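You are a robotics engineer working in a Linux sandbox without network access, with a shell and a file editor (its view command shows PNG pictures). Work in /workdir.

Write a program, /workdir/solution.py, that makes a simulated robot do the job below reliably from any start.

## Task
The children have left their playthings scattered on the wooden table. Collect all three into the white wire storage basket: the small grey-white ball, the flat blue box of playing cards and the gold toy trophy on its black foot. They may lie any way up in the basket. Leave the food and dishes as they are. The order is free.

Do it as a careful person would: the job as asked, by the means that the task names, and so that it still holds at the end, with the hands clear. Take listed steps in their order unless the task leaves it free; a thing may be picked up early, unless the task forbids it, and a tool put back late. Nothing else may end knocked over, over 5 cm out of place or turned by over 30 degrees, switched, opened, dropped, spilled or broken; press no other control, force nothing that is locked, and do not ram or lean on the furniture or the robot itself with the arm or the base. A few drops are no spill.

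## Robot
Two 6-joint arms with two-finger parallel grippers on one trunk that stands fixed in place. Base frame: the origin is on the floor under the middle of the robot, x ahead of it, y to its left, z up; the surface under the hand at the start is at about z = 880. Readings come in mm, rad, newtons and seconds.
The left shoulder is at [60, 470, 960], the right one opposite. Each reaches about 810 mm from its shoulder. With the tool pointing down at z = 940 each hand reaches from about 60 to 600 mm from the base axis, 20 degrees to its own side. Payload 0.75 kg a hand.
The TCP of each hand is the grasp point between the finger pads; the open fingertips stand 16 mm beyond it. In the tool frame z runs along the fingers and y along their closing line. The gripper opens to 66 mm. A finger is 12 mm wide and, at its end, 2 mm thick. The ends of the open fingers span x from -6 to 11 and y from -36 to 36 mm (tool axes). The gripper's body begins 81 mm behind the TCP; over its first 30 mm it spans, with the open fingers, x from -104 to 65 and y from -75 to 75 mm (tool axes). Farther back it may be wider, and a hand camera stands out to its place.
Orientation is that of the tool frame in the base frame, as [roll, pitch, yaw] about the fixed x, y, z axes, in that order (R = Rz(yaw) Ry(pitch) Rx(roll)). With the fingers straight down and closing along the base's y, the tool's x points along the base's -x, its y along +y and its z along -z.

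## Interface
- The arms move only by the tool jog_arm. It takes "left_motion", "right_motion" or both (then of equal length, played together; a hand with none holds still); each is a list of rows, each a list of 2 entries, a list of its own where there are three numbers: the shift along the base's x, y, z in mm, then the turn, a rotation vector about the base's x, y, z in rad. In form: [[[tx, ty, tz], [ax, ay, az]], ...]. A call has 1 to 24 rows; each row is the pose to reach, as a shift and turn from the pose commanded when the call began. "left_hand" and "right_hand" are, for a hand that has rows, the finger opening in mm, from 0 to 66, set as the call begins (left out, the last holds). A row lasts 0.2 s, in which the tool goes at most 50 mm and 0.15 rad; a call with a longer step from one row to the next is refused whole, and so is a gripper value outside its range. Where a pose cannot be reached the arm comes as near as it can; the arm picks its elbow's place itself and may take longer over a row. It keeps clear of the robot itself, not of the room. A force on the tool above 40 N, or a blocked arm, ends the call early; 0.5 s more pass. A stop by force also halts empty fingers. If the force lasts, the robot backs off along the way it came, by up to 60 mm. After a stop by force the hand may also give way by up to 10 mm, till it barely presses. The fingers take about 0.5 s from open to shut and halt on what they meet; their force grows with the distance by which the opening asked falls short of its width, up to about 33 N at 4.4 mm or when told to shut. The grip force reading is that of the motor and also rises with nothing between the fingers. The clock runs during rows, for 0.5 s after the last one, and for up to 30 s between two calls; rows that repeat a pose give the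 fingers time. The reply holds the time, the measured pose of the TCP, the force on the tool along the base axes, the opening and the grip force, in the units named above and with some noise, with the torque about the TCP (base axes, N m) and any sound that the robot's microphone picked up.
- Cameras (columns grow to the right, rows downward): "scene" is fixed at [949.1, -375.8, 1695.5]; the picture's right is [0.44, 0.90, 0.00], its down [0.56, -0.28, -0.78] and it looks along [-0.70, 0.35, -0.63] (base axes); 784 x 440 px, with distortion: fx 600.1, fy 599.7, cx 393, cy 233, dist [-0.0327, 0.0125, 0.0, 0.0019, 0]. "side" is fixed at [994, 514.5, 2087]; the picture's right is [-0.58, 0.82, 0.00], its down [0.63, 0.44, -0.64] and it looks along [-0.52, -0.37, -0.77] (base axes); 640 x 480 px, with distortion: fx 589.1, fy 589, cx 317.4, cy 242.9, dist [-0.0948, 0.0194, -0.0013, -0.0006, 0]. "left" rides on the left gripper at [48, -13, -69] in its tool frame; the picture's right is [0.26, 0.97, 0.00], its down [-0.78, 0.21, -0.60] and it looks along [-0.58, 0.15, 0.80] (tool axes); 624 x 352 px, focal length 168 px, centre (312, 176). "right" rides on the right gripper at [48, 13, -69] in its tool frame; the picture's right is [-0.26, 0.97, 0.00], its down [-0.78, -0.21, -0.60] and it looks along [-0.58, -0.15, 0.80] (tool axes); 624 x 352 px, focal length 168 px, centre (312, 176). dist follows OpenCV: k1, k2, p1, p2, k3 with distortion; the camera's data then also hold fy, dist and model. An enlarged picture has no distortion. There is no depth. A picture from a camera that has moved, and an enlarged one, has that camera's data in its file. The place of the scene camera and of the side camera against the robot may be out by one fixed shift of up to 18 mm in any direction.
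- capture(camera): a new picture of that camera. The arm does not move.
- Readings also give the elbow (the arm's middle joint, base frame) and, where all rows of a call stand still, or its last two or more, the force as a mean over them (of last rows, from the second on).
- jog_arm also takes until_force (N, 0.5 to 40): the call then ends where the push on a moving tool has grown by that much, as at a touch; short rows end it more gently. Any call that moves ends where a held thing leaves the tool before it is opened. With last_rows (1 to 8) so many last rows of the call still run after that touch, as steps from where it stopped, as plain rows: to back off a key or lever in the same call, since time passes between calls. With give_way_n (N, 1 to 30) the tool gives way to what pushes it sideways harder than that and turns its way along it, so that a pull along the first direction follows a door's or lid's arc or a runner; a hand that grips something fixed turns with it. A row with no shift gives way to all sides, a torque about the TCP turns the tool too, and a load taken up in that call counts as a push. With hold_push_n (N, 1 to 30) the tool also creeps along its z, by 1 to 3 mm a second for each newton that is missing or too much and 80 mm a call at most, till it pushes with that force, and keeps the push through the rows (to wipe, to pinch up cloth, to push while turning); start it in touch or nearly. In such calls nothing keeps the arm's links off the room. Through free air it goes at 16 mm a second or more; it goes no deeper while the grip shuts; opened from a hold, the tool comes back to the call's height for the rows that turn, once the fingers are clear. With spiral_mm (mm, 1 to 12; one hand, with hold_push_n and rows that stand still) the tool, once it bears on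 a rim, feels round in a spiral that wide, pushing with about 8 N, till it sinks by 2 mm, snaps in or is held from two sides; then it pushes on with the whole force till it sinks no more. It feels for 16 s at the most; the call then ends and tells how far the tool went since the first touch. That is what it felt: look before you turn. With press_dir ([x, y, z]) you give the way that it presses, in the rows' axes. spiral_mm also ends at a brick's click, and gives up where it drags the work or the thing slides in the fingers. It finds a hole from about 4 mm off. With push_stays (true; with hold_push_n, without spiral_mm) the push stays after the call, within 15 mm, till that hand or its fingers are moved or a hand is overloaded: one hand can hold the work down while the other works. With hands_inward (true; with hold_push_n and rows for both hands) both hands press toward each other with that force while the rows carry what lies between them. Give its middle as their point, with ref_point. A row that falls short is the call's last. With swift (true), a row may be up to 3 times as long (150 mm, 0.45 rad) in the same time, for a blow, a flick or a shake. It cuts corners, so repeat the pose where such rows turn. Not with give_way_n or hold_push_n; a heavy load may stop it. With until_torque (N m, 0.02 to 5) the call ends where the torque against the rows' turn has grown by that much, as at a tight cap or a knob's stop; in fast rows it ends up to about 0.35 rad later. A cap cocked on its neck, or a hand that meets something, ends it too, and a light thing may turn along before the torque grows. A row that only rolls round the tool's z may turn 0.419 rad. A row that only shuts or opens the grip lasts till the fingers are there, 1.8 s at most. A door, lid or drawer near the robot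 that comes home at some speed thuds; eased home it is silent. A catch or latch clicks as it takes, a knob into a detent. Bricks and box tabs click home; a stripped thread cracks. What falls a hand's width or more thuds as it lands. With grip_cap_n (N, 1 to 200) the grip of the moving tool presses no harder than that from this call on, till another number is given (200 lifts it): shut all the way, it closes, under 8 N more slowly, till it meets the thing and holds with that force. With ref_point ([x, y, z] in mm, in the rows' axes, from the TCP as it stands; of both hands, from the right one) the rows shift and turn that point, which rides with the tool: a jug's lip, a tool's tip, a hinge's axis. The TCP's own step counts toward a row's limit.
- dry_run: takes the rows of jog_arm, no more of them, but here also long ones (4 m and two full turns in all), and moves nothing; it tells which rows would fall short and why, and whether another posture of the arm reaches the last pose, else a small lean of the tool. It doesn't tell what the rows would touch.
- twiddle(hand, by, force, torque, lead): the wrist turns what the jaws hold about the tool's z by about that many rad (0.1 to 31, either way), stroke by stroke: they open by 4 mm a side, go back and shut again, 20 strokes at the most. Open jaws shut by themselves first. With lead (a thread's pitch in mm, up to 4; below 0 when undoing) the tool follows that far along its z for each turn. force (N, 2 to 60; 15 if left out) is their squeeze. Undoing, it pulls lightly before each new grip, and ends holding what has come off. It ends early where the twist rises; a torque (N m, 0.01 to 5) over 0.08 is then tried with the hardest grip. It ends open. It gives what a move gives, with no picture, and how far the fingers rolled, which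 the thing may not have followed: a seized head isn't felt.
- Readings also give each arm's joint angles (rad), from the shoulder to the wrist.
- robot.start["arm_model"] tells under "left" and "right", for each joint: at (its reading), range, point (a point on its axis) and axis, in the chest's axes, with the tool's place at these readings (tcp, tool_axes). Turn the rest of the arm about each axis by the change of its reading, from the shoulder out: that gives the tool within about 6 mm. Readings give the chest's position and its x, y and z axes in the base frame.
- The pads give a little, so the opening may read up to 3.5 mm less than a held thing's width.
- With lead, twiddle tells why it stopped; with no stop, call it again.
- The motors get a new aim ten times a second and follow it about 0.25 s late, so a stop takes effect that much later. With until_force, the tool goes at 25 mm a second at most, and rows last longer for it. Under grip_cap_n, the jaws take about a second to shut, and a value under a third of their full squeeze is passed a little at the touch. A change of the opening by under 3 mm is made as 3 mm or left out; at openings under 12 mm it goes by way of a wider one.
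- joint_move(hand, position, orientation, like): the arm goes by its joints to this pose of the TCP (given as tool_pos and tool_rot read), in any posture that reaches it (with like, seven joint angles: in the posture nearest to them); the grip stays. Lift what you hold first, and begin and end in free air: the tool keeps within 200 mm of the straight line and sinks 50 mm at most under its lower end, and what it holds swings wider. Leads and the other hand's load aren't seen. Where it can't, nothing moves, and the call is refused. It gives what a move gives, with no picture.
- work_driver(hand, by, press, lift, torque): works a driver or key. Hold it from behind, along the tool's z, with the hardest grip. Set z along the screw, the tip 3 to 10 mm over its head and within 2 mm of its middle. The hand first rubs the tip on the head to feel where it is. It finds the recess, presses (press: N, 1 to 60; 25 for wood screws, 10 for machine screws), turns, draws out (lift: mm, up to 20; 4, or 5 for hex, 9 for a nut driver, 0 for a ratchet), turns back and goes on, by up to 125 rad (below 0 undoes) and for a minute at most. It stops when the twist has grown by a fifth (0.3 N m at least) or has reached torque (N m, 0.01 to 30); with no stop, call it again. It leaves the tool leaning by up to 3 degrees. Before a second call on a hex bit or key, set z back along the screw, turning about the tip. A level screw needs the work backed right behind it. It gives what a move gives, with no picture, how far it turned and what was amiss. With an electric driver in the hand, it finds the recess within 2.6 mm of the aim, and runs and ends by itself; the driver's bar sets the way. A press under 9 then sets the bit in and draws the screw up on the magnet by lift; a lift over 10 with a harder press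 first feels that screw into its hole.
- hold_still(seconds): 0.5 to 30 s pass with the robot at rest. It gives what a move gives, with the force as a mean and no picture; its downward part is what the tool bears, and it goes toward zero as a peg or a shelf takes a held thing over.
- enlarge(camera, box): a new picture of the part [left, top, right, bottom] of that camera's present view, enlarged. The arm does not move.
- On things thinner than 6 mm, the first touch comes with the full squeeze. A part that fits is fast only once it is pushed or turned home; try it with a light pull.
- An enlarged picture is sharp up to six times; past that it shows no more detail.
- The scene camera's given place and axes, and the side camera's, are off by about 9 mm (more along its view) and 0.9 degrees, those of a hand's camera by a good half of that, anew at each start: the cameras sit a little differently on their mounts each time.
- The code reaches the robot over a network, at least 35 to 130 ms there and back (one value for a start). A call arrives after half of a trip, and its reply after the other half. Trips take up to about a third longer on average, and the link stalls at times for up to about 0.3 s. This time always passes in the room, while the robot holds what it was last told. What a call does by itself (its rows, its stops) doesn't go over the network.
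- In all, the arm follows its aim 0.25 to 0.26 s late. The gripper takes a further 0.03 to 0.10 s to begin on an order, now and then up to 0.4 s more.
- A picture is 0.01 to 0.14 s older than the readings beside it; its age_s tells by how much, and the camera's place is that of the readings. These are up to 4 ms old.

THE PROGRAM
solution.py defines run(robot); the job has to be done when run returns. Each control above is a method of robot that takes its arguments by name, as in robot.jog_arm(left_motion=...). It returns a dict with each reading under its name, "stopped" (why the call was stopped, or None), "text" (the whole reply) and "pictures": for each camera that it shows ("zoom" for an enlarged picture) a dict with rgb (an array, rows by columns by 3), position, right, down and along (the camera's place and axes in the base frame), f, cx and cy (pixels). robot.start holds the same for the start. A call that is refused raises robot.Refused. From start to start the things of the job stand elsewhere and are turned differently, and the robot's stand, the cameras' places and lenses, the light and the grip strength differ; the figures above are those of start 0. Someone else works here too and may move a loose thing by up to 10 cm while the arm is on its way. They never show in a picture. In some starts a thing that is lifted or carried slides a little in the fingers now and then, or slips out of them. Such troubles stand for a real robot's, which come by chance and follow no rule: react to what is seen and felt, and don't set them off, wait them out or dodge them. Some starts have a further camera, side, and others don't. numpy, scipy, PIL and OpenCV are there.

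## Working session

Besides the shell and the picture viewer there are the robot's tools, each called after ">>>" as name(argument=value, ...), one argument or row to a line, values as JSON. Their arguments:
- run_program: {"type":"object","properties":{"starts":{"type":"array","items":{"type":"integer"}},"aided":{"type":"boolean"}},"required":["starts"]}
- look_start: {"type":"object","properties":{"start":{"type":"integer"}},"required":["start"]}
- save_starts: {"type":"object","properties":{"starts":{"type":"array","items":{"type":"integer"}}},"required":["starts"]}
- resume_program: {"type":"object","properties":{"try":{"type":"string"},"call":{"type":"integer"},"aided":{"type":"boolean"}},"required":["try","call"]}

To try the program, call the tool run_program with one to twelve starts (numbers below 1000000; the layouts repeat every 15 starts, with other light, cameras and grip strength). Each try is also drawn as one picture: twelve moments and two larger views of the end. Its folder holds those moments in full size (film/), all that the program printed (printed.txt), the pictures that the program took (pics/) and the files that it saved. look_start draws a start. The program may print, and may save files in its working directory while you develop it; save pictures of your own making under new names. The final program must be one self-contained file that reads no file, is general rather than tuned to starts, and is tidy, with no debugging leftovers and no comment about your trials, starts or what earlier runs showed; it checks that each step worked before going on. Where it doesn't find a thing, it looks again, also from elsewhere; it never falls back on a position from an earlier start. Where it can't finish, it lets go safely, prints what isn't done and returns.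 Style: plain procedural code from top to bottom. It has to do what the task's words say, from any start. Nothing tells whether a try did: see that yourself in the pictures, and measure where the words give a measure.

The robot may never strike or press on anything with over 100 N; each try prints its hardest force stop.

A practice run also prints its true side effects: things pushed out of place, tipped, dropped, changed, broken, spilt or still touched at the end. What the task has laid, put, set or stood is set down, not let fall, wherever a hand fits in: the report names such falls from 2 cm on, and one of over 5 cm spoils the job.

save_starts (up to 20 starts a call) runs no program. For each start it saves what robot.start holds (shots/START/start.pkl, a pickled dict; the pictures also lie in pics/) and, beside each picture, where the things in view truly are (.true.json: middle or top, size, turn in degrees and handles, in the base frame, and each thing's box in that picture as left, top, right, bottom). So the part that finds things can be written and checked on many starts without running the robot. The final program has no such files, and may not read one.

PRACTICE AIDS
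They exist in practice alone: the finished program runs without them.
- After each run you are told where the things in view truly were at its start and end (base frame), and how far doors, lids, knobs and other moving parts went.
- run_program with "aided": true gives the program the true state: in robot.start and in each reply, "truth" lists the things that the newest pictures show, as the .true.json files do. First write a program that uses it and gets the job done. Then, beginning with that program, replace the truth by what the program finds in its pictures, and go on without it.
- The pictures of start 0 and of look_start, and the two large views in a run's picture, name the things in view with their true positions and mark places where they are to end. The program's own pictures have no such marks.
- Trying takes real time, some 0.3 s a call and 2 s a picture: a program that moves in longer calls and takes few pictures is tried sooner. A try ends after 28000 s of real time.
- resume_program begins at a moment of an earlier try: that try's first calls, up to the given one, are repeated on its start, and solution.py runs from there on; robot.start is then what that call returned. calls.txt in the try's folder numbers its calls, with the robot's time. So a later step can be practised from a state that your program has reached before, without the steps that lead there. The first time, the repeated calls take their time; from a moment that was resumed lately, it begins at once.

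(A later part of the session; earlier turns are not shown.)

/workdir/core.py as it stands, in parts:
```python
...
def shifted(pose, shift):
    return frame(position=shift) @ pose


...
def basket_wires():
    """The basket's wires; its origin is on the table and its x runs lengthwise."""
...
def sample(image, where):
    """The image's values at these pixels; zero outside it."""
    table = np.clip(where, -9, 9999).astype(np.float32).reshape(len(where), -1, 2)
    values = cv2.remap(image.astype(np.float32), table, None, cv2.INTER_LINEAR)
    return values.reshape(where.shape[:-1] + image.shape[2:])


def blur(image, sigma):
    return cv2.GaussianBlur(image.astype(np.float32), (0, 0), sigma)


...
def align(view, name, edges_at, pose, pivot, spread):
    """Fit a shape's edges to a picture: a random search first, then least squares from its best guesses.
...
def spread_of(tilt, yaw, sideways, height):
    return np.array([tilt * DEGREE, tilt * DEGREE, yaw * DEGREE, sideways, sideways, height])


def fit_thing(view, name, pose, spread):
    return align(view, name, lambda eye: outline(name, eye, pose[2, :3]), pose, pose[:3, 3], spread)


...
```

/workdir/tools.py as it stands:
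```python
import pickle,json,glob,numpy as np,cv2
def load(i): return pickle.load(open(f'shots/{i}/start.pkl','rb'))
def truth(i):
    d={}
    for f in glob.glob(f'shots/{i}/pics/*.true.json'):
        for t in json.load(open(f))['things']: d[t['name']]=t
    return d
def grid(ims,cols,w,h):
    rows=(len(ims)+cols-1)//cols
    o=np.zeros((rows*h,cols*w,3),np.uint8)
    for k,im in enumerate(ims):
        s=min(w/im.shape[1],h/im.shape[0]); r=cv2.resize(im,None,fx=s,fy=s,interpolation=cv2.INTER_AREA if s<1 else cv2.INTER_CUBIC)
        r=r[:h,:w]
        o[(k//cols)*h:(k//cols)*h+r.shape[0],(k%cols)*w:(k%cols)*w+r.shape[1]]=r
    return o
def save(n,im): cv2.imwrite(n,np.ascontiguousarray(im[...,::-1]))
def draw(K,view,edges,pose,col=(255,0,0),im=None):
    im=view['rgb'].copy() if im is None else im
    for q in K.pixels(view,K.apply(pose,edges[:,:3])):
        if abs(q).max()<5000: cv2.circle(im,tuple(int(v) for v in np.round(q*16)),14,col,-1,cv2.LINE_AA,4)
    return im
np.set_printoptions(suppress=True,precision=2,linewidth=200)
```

```bash
cd /workdir && cut -c1-190 runs/017_start111/log.txt | head -40; ls runs/017_start111/pics | head -30; grep -v -E "search|fit basket|fit fingers" runs/017_start128/log.txt | cut -c1-175 | sed -n 2,40p
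```

```text
  #1 fit basket q0.86 seen1.00 d[ 0.4 -0.7  1.4 -4.6 -0.6 -5.7] (447,-33,874 y-91 t0 u1.00) [true [455, -50, 965] y-180.0 t0]
  #1 fit basket q0.52 seen1.00 d[ 0.7 -1.4  1.2  2.7  0.9 -1.8] (455,-31,878 y89 t-1 u1.00) [true [455, -50, 965] y-180.0 t0]
  #2 fit basket q0.81 seen1.00 d[-0.2  0.2  1.6 -2.4  2.3  0.6] (450,-46,881 y-90 t-0 u1.00) [true [455, -50, 965] y-180.0 t0]
  #2 fit basket q0.51 seen1.00 d[ 0.1 -0.4  2.2  2.6  0.5 -1.3] (455,-47,879 y90 t-0 u1.00) [true [455, -50, 965] y-180.0 t0]
  #3 fit fingers q1.00 seen1.00 d[-0.1 -0.   0.2  2.4  0.8 -2.3] (299,471,1155 y0 t-0 u-1.00) 
  #5 fit basket q0.44 seen0.83 d[ -0.3  -1.4   0.1  12.6 -22.5   5.9] (460,-55,886 y-91 t-0 u1.00) [true [455, -50, 965] y-180.0 t0]
  #8 fit basket q0.46 seen0.91 d[  1.4  -1.2   0.6  13.  -12.9  -7.6] (460,-46,872 y-90 t1 u1.00) [true [455, -50, 965] y-180.0 t0]
  #10 fit basket q0.45 seen0.79 d[ 0.   0.1  0.2 -1.4 -1.8 -0.6] (448,-56,879 y-90 t0 u1.00) [true [455, -50, 965] y-180.0 t0]
CAL False [ 0.3  0.1  0.1 -1.8  0.6  0.1] [0. 0. 0. 0. 0. 0.] (449,-54,880 y-90 t-0 u1.00) [true [455, -50, 965] y-180.0 t0]
  #13 fit basket q0.86 seen1.00 d[ 0.4 -0.7  1.4 -4.8 -0.7 -6. ] (447,-33,874 y-91 t0 u1.00) [true [455, -50, 965] y-180.0 t0]
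  #13 fit basket q0.50 seen1.00 d[ 0.7 -1.4  1.3  2.5  0.8 -1.8] (454,-31,878 y89 t-1 u1.00) [true [455, -50, 965] y-180.0 t0]
  #14 fit basket q0.81 seen1.00 d[-0.2  0.2  1.6 -2.5  2.3  0.6] (450,-46,881 y-90 t-0 u1.00) [true [455, -50, 965] y-180.0 t0]
  #14 fit basket q0.51 seen1.00 d[-0.  -0.4  2.1  2.7  0.7 -1.3] (455,-47,879 y90 t0 u1.00) [true [455, -50, 965] y-180.0 t0]
  #15 fit fingers q0.96 seen1.00 d[-0.  -0.  -0.   0.1  0.  -0.2] (282,335,1239 y-17 t20 u-0.94) 
  #17 fit basket q0.53 seen0.82 d[ -0.2   0.6   0.    0.4 -23.   -1.1] (448,-56,879 y-91 t-0 u1.00) [true [455, -50, 965] y-180.0 t0]
  #19 fit basket q0.35 seen0.93 d[ 0.6  0.2 -0.  -0.1  3.3 -5.3] (451,-51,875 y-90 t1 u1.00) [true [455, -50, 965] y-180.0 t0]
  #21 fit basket q0.40 seen0.76 d[ 0.2  0.  -0.   0.5  1.4 -2. ] (452,-52,878 y-90 t0 u1.00) [true [455, -50, 965] y-180.0 t0]
CAL False [ 0.1  0.1  0.2 -1.   0.6 -0.2] [0. 0. 0. 0. 0. 0.] (451,-54,880 y-90 t-0 u1.00) [true [455, -50, 965] y-180.0 t0]
  #23 fit basket q0.86 seen1.00 d[ 0.4 -0.7  1.4 -4.8 -0.7 -5.9] (447,-33,874 y-91 t0 u1.00) [true [455, -50, 965] y-180.0 t0]
  #23 fit basket q0.51 seen1.00 d[ 0.7 -1.4  1.2  2.6  0.9 -1.7] (455,-31,878 y89 t-1 u1.00) [true [455, -50, 965] y-180.0 t0]
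  #24 fit basket q0.80 seen1.00 d[-0.2  0.2  1.6 -2.3  2.1  0.4] (450,-46,880 y-90 t-0 u1.00) [true [455, -50, 965] y-180.0 t0]
  #24 fit basket q0.52 seen1.00 d[ 0.  -0.4  2.2  2.6  0.7 -1.2] (455,-47,879 y90 t-0 u1.00) [true [455, -50, 965] y-180.0 t0]
  #25 fit fingers q1.00 seen1.00 d[-0. -0. -0. -0.  0.  0.] (280,332,1238 y-18 t20 u-0.94) 
  #27 fit basket q0.40 seen0.81 d[ -0.2  -0.3   0.3   4.3 -21.4  -0.3] (451,-54,880 y-90 t-0 u1.00) [true [455, -50, 965] y-180.0 t0]
  #30 fit basket q0.29 seen0.93 d[  0.6   0.1   0.3   3.5 -17.1  -5.4] (451,-50,875 y-90 t1 u1.00) [true [455, -50, 965] y-180.0 t0]
  #32 fit basket q0.40 seen0.72 d[  0.1  -0.1   0.3   5.1 -19.   -0.9] (452,-52,879 y-90 t0 u1.00) [true [455, -50, 965] y-180.0 t0]
CAL False [ 0.1  0.1  0.2 -1.   0.6 -0.2] [0. 0. 0. 0. 0. 0.] (447,-33,880 y-91 t0 u1.00) [true [455, -50, 965] y-180.0 t0]
END maxF 25
000_left.json
000_left.png
000_right.json
000_right.png
000_scene.json
000_scene.png
000_side.json
000_side.png
001_scene.json
001_scene.png
002_side.json
002_side.png
003_zoom.json
003_zoom.png
006_left.json
006_left.png
010_left.json
010_left.png
012_left.json
012_left.png
016_scene.json
016_scene.png
017_side.json
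017_side.png
018_zoom.json
018_zoom.png
021_left.json
021_left.png
024_left.json
024_left.png
SURVEY False
  #28 fit ball q0.92 seen1.00 d[ 0.   0.   0.   2.8 -3.9 -2. ] (499,-292,909 y0 t0 u1.00) [true [494, -290, 911] y-107.0 t0]
CONFIRM ball right
 plan_grasp right ball () cost 6 (499,-292,909 y15 t30 u-0.87) 1 2.3s
   MOVED 30 dryer ball [494.0, -278.0, 911.0] [493.0, -262.0, 911.0]
  #30 fit ball q0.65 seen1.00 d[ 0.  -0.   0.  -2.3 20.4  1.6] (497,-272,911 y0 t0 u1.00) [true [493, -262, 911] y-107.0 t1]
   MOVED 31 dryer ball [493.0, -262.0, 911.0] [491.0, -202.0, 911.0]
  #31 r mv (484,-275,965 y15 t30 u-0.87) e[ 0.6 -0.1  1. ] F[-0.  0.  7.] w65.9  
  #32 fit ball q0.12 seen1.00 d[ 0.   0.  -0.  -4.1  4.7 -2.1] (492,-267,908 y0 t0 u1.00) [true [491, -202, 911] y-100.0 t0]
  #33 r mv (446,-306,1004 y15 t30 u-0.87) e[-0.5 -1.3 -0.3] F[13.  8.  0.] w65.9  
PICK ball False
SURVEY False
  #40 fit ball q0.83 seen1.00 d[ 0.  -0.   0.   4.4 -4.  -0.2] (496,-204,911 y0 t-0 u1.00) [true [491, -202, 911] y-100.0 t0]
CONFIRM ball right
 plan_grasp right ball () cost 37 (496,-204,911 y75 t50 u-0.64) 1 2.6s
  #42 fit ball q0.47 seen1.00 d[ 0.   0.   0.  -1.9  3.  -1.3] (494,-201,910 y0 t0 u1.00) [true [491, -202, 911] y-100.0 t0]
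PICK ball False
SURVEY False
  #50 fit ball q0.82 seen1.00 d[-0.   0.   0.  -0.5  1.3 -0.7] (496,-203,910 y0 t0 u1.00) [true [491, -202, 911] y-100.0 t0]
CONFIRM ball right
 plan_grasp right ball () cost 35 (496,-203,910 y60 t50 u-0.64) 1 2.0s
  #52 fit ball q0.70 seen1.00 d[ 0.   0.   0.  -0.8  1.3 -0.9] (495,-201,909 y0 t0 u1.00) [true [491, -202, 911] y-100.0 t0]
  #53 r mv (486,-218,958 y60 t50 u-0.64) e[-2.4  1.4  0.3] F[ 0. -1.  6.] w65.9  
  #54 fit ball q0.68 seen1.00 d[-0.  -0.   0.  -0.3 -0.7  0.1] (495,-202,909 y0 t0 u1.00) [true [491, -202, 911] y-100.0 t0]
  #57 r mv (495,-202,909 y60 t50 u-0.64) e[-1.   0.3 -1.9] F[-12.  -5.   4.] w65.9  
  #58 r fingers 0 -> 36.7 grip 29.2
PICK ball True
  #59 r mv (486,-217,934 y60 t50 u-0.64) e[-0.6  1.  -0.7] F[13.  6. -7.] w35.9  [true [482, -214, 936] y-101.0 t2]
  #60 r mv (472,-241,1099 y60 t50 u-0.64) e[ 0.1 -1.6  0.4] F[ 3.  1. -8.] w35.1  [true [469, -240, 1102] y-98.0 t2]
  #61 r mv (390,-56,1100 y99 t30 u-0.86) e[ 2.  -0.7 -1.4] F[-16. -15. -11.] w33.5  [true [389, -55, 1104] y-57.0 t24]
  #66 r mv (389,-47,956 y98 t23 u-0.92) e[0.3 1.2 1.6] F[2. 1. 6.] w33.5  [true [386, -44, 963] y-56.0 t31]
  #71 r mv (389,-45,944 y98 t22 u-0.93) e[-0.5  0.7 -1.1] F[-3. -4.  2.] w33.5  [true [385, -42, 948] y-56.0 t32]
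  #72 r mv (388,-45,931 y99 t21 u-0.93) e[-0.5 -0.1 -1.5] F[-5. -6.  2.] w33.5  [true [385, -42, 935] y-55.0 t33]
  #73 r mv (388,-44,917 y99 t20 u-0.94) e[ 0.2 -0.4  0.4] F[2. 1. 5.] w33.5  [true [385, -42, 923] y-54.0 t34]
  #74 r fingers 66 -> 65.5 grip 0.3
  #75 r mv (389,-45,939 y99 t20 u-0.94) e[-1.  -0.5  2.7] F[ 1.  1. -8.] w65.5  [true [386, -38, 918] y-46.0 t41]
  #76 r mv (389,-50,1004 y98 t25 u-0.90) e[0.1 0.1 0.6] F[ 1.  2. -8.] w65.5  [true [387, -38, 918] y-46.0 t41]
  #77 fit ball q0.67 seen1.00 d[-0.   0.   0.   1.2  6.5 -2.7] (391,-40,916 y43 t14 u0.86) [true [387, -38, 918] y-46.0 t41]
  #78 r mv (390,-56,1100 y99 t30 u-0.86) e[-0.3  0.6 -3. ] F[-17. -14. -10.] w65.5  [true [387, -38, 918] y-46.0 t41]
```

View /workdir/runs/017_start111/fits.png

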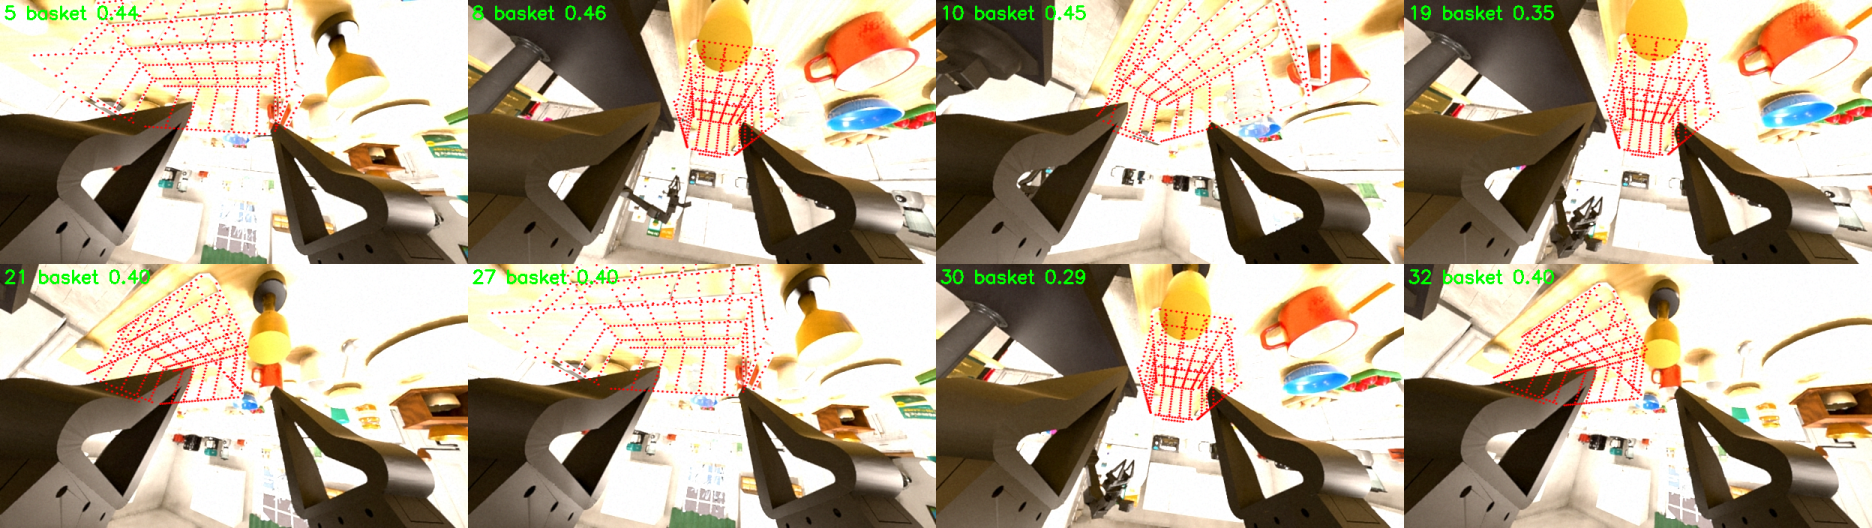

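```bash
cd /workdir && python3 - <<'E'
from tools import *
d='runs/017_start111/pics/'
fs=['000_left','000_right','000_scene','003_zoom','006_left','012_left','018_zoom','021_left','000_side']
ims=[cv2.imread(d+f+'.png')[...,::-1] for f in fs]
for f,im in zip(fs,ims): print(f,im.mean().round(),(im.min(2)>250).mean().round(2),(im.max(2)>253).mean().round(2))
save('tmp/o.png',grid(ims,3,624,352))
print(open(d+'006_left.json').read()[:600])
# exposure statistics of all starts seen
for f in sorted(glob.glob('shots/*/pics/*_left.png'))+sorted(glob.glob('runs/01[3-7]*/pics/000_left.png')):
    o=[]
    for c in('left','right','scene'):
        im=cv2.imread(f.replace('left',c)); o.append(f'{im.mean():.0f}/{(im[...,2]>253).mean():.2f}')
    print(f.split('/')[1],*o,end=' | ')
E
```

```text
000_left 159.0 0.25 0.37
000_right 122.0 0.0 0.08
000_scene 86.0 0.0 0.0
003_zoom 209.0 0.61 0.65
006_left 183.0 0.31 0.49
012_left 167.0 0.25 0.44
018_zoom 203.0 0.5 0.62
021_left 180.0 0.26 0.47
000_side 88.0 0.0 0.0
{"position": [284.3, 81.1, 1166.4], "right": [0.122, 0.9842, -0.1285], "down": [0.4145, 0.0671, 0.9076], "along": [0.9018, -0.164, -0.3997], "f": 168.4, "cx": 312.0, "cy": 176.0, "age_s": 0.102}
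0 98/0.00 101/0.00 93/0.00 | 1 86/0.00 86/0.00 104/0.00 | 10 101/0.04 110/0.01 93/0.00 | 11 115/0.20 86/0.00 88/0.00 | 12 92/0.00 109/0.00 121/0.08 | 13 98/0.00 85/0.00 114/0.06 | 14 105/0.00 105/0.00 126/0.05 | 15 115/0.12 110/0.00 100/0.00 | 16 94/0.01 83/0.00 119/0.00 | 17 86/0.00 95/0.00 110/0.01 | 18 130/0.20 106/0.00 128/0.10 | 19 104/0.00 122/0.06 126/0.12 | 2 88/0.00 72/0.00 93/0.00 | 3 99/0.00 89/0.00 95/0.00 | 4 118/0.13 120/0.02 126/0.04 | 5 102/0.00 101/0.00 128/0.04 | 6 104/0.03 105/0.00 128/0.04 | 7 100/0.00 106/0.00 103/0.00 | 8 101/0.01 87/0.00 105/0.00 | 9 119/0.00 134/0.16 127/0.00 | 013_start0 98/0.00 101/0.00 93/0.00 | 013_start1 86/0.00 86/0.00 104/0.00 | 013_start13 98/0.00 85/0.00 114/0.06 | 013_start2 88/0.00 72/0.00 93/0.00 | 014_start11 115/0.20 86/0.00 88/0.00 | 014_start14 105/0.00 105/0.00 126/0.05 | 014_start2 88/0.00 72/0.00 93/0.00 | 014_start9 119/0.00 134/0.16 127/0.00 | 015_start11 115/0.20 86/0.00 88/0.00 | 015_start14 105/0.00 105/0.00 126/0.05 | 015_start2 88/0.00 72/0.00 93/0.00 | 015_start5 102/0.00 101/0.00 128/0.04 | 016_start106 96/0.00 117/0.06 102/0.00 | 016_start112 120/0.13 114/0.01 109/0.03 | 016_start113 104/0.00 103/0.00 116/0.01 | 016_start13 98/0.00 85/0.00 114/0.06 | 017_start110 95/0.00 82/0.00 108/0.00 | 017_start111 159/0.33 122/0.08 86/0.00 | 017_start117 90/0.00 115/0.01 97/0.00 | 017_start128 107/0.02 112/0.04 110/0.00 | 
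```

View /workdir/tmp/o.png

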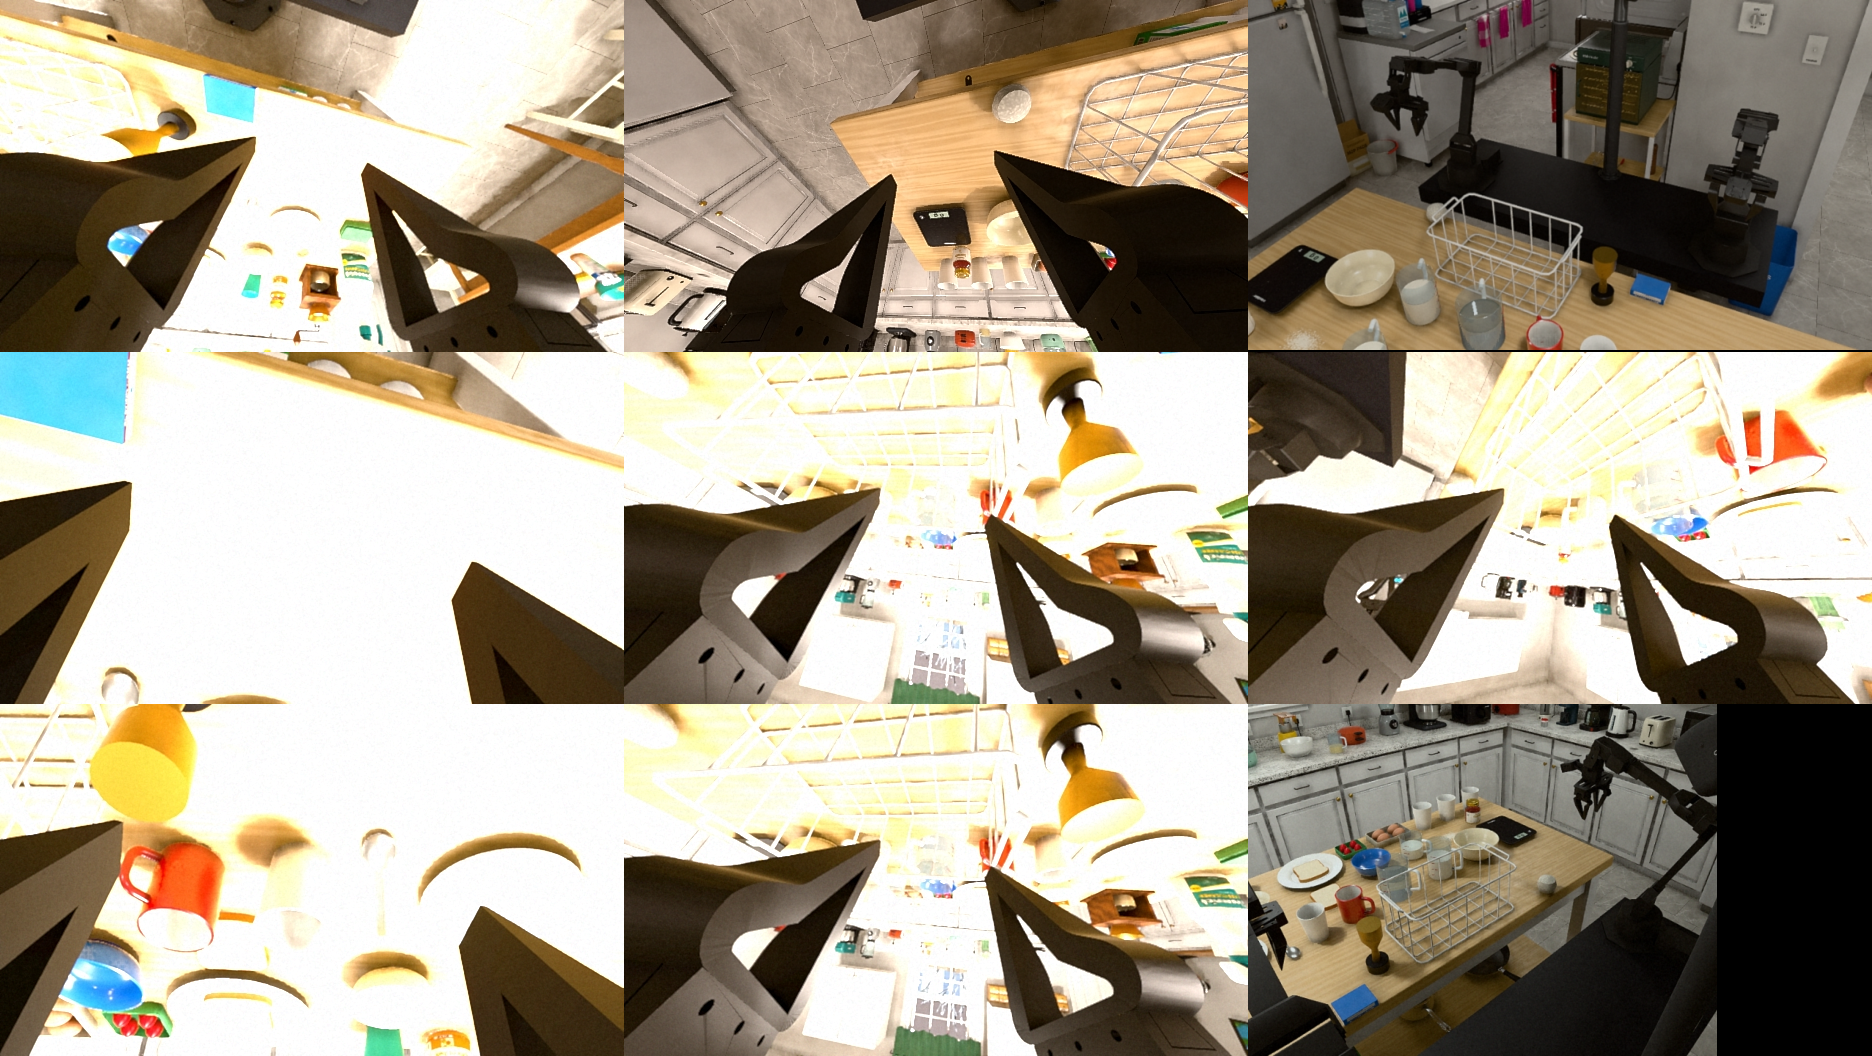

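>>> save_starts(
  starts=[126,141,156,171,186,201,216,231,132,147,162,177,192,207,222,237,246,252,261,267],
)

```text
shots/126: start.pkl, pics/000_scene.true.json, pics/000_right.true.json, pics/000_left.true.json, pics/000_side.true.json
shots/141: start.pkl, pics/000_scene.true.json, pics/000_right.true.json, pics/000_left.true.json, pics/000_side.true.json
shots/156: start.pkl, pics/000_scene.true.json, pics/000_right.true.json, pics/000_left.true.json, pics/000_side.true.json
shots/171: start.pkl, pics/000_scene.true.json, pics/000_right.true.json, pics/000_left.true.json, pics/000_side.true.json
shots/186: start.pkl, pics/000_scene.true.json, pics/000_right.true.json, pics/000_left.true.json, pics/000_side.true.json
shots/201: start.pkl, pics/000_scene.true.json, pics/000_right.true.json, pics/000_left.true.json, pics/000_side.true.json
shots/216: start.pkl, pics/000_scene.true.json, pics/000_right.true.json, pics/000_left.true.json, pics/000_side.true.json
shots/231: start.pkl, pics/000_scene.true.json, pics/000_right.true.json, pics/000_left.true.json, pics/000_side.true.json
shots/132: start.pkl, pics/000_scene.true.json, pics/000_right.true.json, pics/000_left.true.json, pics/000_side.true.json
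shots/147: start.pkl, pics/000_scene.true.json, pics/000_right.true.json, pics/000_left.true.json, pics/000_side.true.json
shots/162: start.pkl, pics/000_scene.true.json, pics/000_right.true.json, pics/000_left.true.json, pics/000_side.true.json
shots/177: start.pkl, pics/000_scene.true.json, pics/000_right.true.json, pics/000_left.true.json, pics/000_side.true.json
shots/192: start.pkl, pics/000_scene.true.json, pics/000_right.true.json, pics/000_left.true.json, pics/000_side.true.json
shots/207: start.pkl, pics/000_scene.true.json, pics/000_right.true.json, pics/000_left.true.json, pics/000_side.true.json
shots/222: start.pkl, pics/000_scene.true.json, pics/000_right.true.json, pics/000_left.true.json, pics/000_side.true.json
shots/237: start.pkl, pics/000_scene.true.json, pics/000_right.true.json, pics/000_left.true.json, pics/000_side.true.json
shots/246: start.pkl, pics/000_scene.true.json, pics/000_right.true.json, pics/000_left.true.json, pics/000_side.true.json
shots/252: start.pkl, pics/000_scene.true.json, pics/000_right.true.json, pics/000_left.true.json, pics/000_side.true.json
shots/261: start.pkl, pics/000_scene.true.json, pics/000_right.true.json, pics/000_left.true.json, pics/000_side.true.json
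shots/267: start.pkl, pics/000_scene.true.json, pics/000_right.true.json, pics/000_left.true.json, pics/000_side.true.json
```

>>> save_starts(
  starts=[300,301,302,303,304,305,307,308,309,310,311,313,314,315,316,317,318,319,320,322],
)

```text
shots/300: start.pkl, pics/000_scene.true.json, pics/000_right.true.json, pics/000_left.true.json, pics/000_side.true.json
shots/301: start.pkl, pics/000_scene.true.json, pics/000_right.true.json, pics/000_left.true.json, pics/000_side.true.json
shots/302: start.pkl, pics/000_scene.true.json, pics/000_right.true.json, pics/000_left.true.json, pics/000_side.true.json
shots/303: start.pkl, pics/000_scene.true.json, pics/000_right.true.json, pics/000_left.true.json, pics/000_side.true.json
shots/304: start.pkl, pics/000_scene.true.json, pics/000_right.true.json, pics/000_left.true.json, pics/000_side.true.json
shots/305: start.pkl, pics/000_scene.true.json, pics/000_right.true.json, pics/000_left.true.json, pics/000_side.true.json
shots/307: start.pkl, pics/000_scene.true.json, pics/000_right.true.json, pics/000_left.true.json, pics/000_side.true.json
shots/308: start.pkl, pics/000_scene.true.json, pics/000_right.true.json, pics/000_left.true.json, pics/000_side.true.json
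shots/309: start.pkl, pics/000_scene.true.json, pics/000_right.true.json, pics/000_left.true.json, pics/000_side.true.json
shots/310: start.pkl, pics/000_scene.true.json, pics/000_right.true.json, pics/000_left.true.json, pics/000_side.true.json
shots/311: start.pkl, pics/000_scene.true.json, pics/000_right.true.json, pics/000_left.true.json, pics/000_side.true.json
shots/313: start.pkl, pics/000_scene.true.json, pics/000_right.true.json, pics/000_left.true.json, pics/000_side.true.json
shots/314: start.pkl, pics/000_scene.true.json, pics/000_right.true.json, pics/000_left.true.json, pics/000_side.true.json
shots/315: start.pkl, pics/000_scene.true.json, pics/000_right.true.json, pics/000_left.true.json, pics/000_side.true.json
shots/316: start.pkl, pics/000_scene.true.json, pics/000_right.true.json, pics/000_left.true.json, pics/000_side.true.json
shots/317: start.pkl, pics/000_scene.true.json, pics/000_right.true.json, pics/000_left.true.json, pics/000_side.true.json
shots/318: start.pkl, pics/000_scene.true.json, pics/000_right.true.json, pics/000_left.true.json, pics/000_side.true.json
shots/319: start.pkl, pics/000_scene.true.json, pics/000_right.true.json, pics/000_left.true.json, pics/000_side.true.json
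shots/320: start.pkl, pics/000_scene.true.json, pics/000_right.true.json, pics/000_left.true.json, pics/000_side.true.json
shots/322: start.pkl, pics/000_scene.true.json, pics/000_right.true.json, pics/000_left.true.json, pics/000_side.true.json
```

```bash
cd /workdir && python3 - <<'E'
from tools import *
R=[]
for d in sorted(glob.glob('shots/*')):
    i=int(d.split('/')[1]); s=load(i)
    for c,p in s['pictures'].items():
        im=p['rgb']; R.append((float((im.min(2)>240).mean()),float((im[...,0]>253).mean()),float(im.mean()),i,c,im))
print(len(R), sum(r[4]=='side' for r in R))
H=sorted([r for r in R],key=lambda r:-r[0]-r[1]/3)[:12]; D=sorted(R,key=lambda r:r[2])[:4]
print([(round(r[0],2),round(r[1],2),r[3],r[4]) for r in H]); print([(round(r[2]),r[3],r[4]) for r in D])
save('tmp/o.png',grid([r[5] for r in H+D],4,468,264))
E
```

```text
240 60
[(0.02, 0.2, 18, 'left'), (0.01, 0.2, 11, 'left'), (0.02, 0.16, 177, 'scene'), (0.01, 0.17, 303, 'left'), (0.0, 0.19, 319, 'right'), (0.01, 0.13, 9, 'side'), (0.0, 0.16, 9, 'right'), (0.02, 0.11, 314, 'scene'), (0.01, 0.12, 19, 'scene'), (0.02, 0.09, 207, 'left'), (0.01, 0.12, 15, 'left'), (0.01, 0.12, 318, 'left')]
[(69, 304, 'left'), (71, 216, 'left'), (72, 2, 'right'), (73, 261, 'left')]
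```

View /workdir/tmp/o.png

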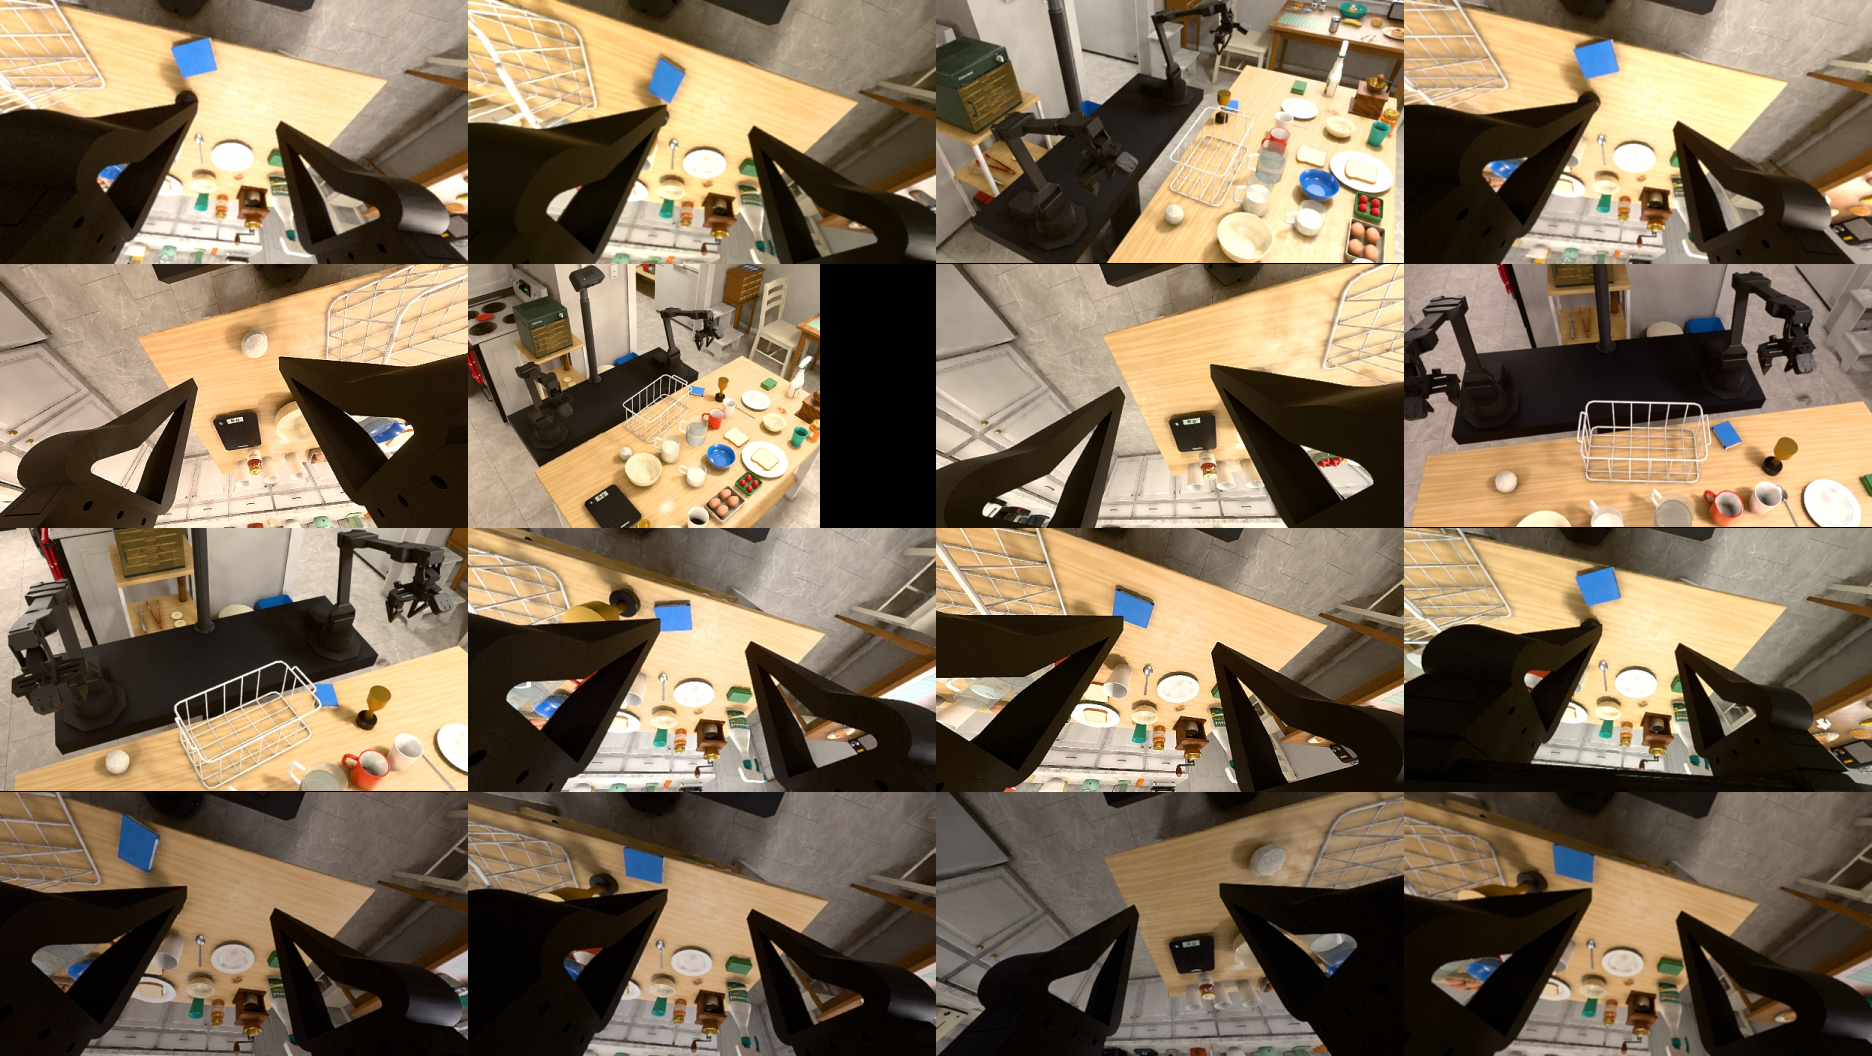

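```bash
cd /workdir && cat > tmp/v7.py <<'E'
import sys; sys.path.insert(0,'/workdir')
from tools import *
import core as K
L=[x for x in pickle.load(open('runs/017_start111/log.pkl','rb')) if x[0]=='fit' and x[1]=='basket' and 'dist' not in x[2]]
for th,k in((999,3),(240,15),(232,15),(225,15),(225,31),(215,21)):
    o=[]
    for x in L:
        v=dict(x[2]); blown=cv2.morphologyEx((v['rgb'].min(2)>th).astype(np.uint8),cv2.MORPH_OPEN,np.ones((k,k))); v['clear']=v['clear']*(1-blown)
        P,q,s=K.align(v,'basket',lambda e:K.basket_wires(),x[3],x[4],x[5]); o.append(f'{q:.2f}/{s:.2f}/{np.linalg.norm((P-x[6][0])[:3,3]):.0f}')
    print(th,k,*o)
# wrong starts: how high does a wrong fit score?
for x in L[:4]:
    o=[]
    for d in([60,0,0],[0,-70,0],[-45,45,0]):
        P,q,s=K.align(x[2],'basket',lambda e:K.basket_wires(),K.shifted(x[6][0],d),x[4],K.spread_of(1,1,4,3)); o.append(f'{q:.2f}')
    print(o,end=' ')
E
python3 tmp/v7.py; cat > tmp/v8.py <<'E'
import sys; sys.path.insert(0,'/workdir')
from tools import *
import core as K
from multiprocessing import Pool
L=[x for f in sorted(glob.glob('runs/01[367]*/log.pkl')) for x in pickle.load(open(f,'rb')) if x[0]=='fit' and x[1]=='ball' and x[6][1]>.4]
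ef,ct=K.edge_feature,K.contrast
def job(a):
    i,w=a; x=L[i]
    if w:
        def ef2(view,name):
            rgb=K.blur(view['rgb'],1.); return np.concatenate([ef(view,name),np.log(rgb[...,2:]+25)/w],-1)
        def ct2(f,name,where,normal,radius):
            reach=(radius+1.3)*normal; d=K.sample(f,where-reach)-K.sample(f,where+reach); return np.maximum(d[...,0],np.abs(d[...,1]))
        K.edge_feature,K.contrast=ef2,ct2
    else: K.edge_feature,K.contrast=ef,ct
    P,q,s=K.fit_thing(x[2],'ball',x[3],x[5]); bad=0
    for d in([60,0,0],[0,-60,0],[-60,0,0],[0,60,0]):
        Q,q2,s2=K.fit_thing(x[2],'ball',K.shifted(P,d),K.spread_of(1,.01,9,3))
        if s2>.3 and np.linalg.norm((Q-P)[:3,3])>10: bad=max(bad,q2)
    return q,np.linalg.norm((P-x[6][0])[:3,3]),bad
if __name__=='__main__':
  with Pool(2) as p:
    for w in(0,.15,.08):
        R=np.array(p.map(job,[(i,w) for i in range(len(L))])); print(w,len(R),np.sort(R[:,0])[:8],'shift',np.sort(R[:,1])[-3:],'bad',np.sort(R[:,2])[-5:])
E
OMP_NUM_THREADS=1 python3 tmp/v8.py
```

```text
999 3 0.44/0.83/0 0.46/0.91/0 0.45/0.79/0 0.53/0.82/0 0.35/0.93/0 0.40/0.76/0 0.40/0.81/0 0.29/0.93/0 0.40/0.72/0
240 15 0.52/0.70/0 0.49/0.86/0 0.50/0.71/0 0.57/0.76/0 0.45/0.73/0 0.45/0.68/0 0.49/0.65/0 0.36/0.74/0 0.44/0.66/0
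232 15 0.55/0.64/0 0.51/0.79/0 0.55/0.63/0 0.60/0.71/0 0.47/0.66/0 0.46/0.65/0 0.56/0.55/0 0.38/0.67/0 0.47/0.59/0
225 15 0.59/0.53/0 0.53/0.76/0 0.58/0.57/0 0.64/0.65/0 0.50/0.55/1 0.51/0.54/0 0.60/0.48/0 0.41/0.54/0 0.52/0.52/0
225 31 0.46/0.77/0 0.46/0.91/0 0.47/0.76/0 0.54/0.81/0 0.39/0.84/0 0.42/0.73/0 0.42/0.75/0 0.31/0.86/0 0.40/0.72/0
215 21 0.51/0.63/0 0.52/0.77/0 0.51/0.60/0 0.58/0.69/0 0.44/0.45/0 0.47/0.60/0 0.54/0.50/1 0.37/0.46/1 0.50/0.53/0
['0.19', '0.31', '0.21'] ['0.28', '0.32', '0.20'] ['0.16', '0.28', '0.14'] ['0.22', '0.36', '0.22'] 0 54 [0.47 0.62 0.65 0.67 0.68 0.68 0.7  0.7 ] shift [0. 0. 0.] bad [0.41 0.43 0.43 0.52 0.65]
0.15 54 [0.67 0.67 0.7  0.72 0.72 0.72 0.72 0.78] shift [0.35 0.36 0.39] bad [0.6  0.6  0.61 0.62 0.74]
0.08 54 [0.68 0.68 0.7  0.72 0.73 0.73 0.77 0.78] shift [0.45 0.49 0.56] bad [0.62 0.63 0.7  0.74 0.78]
```

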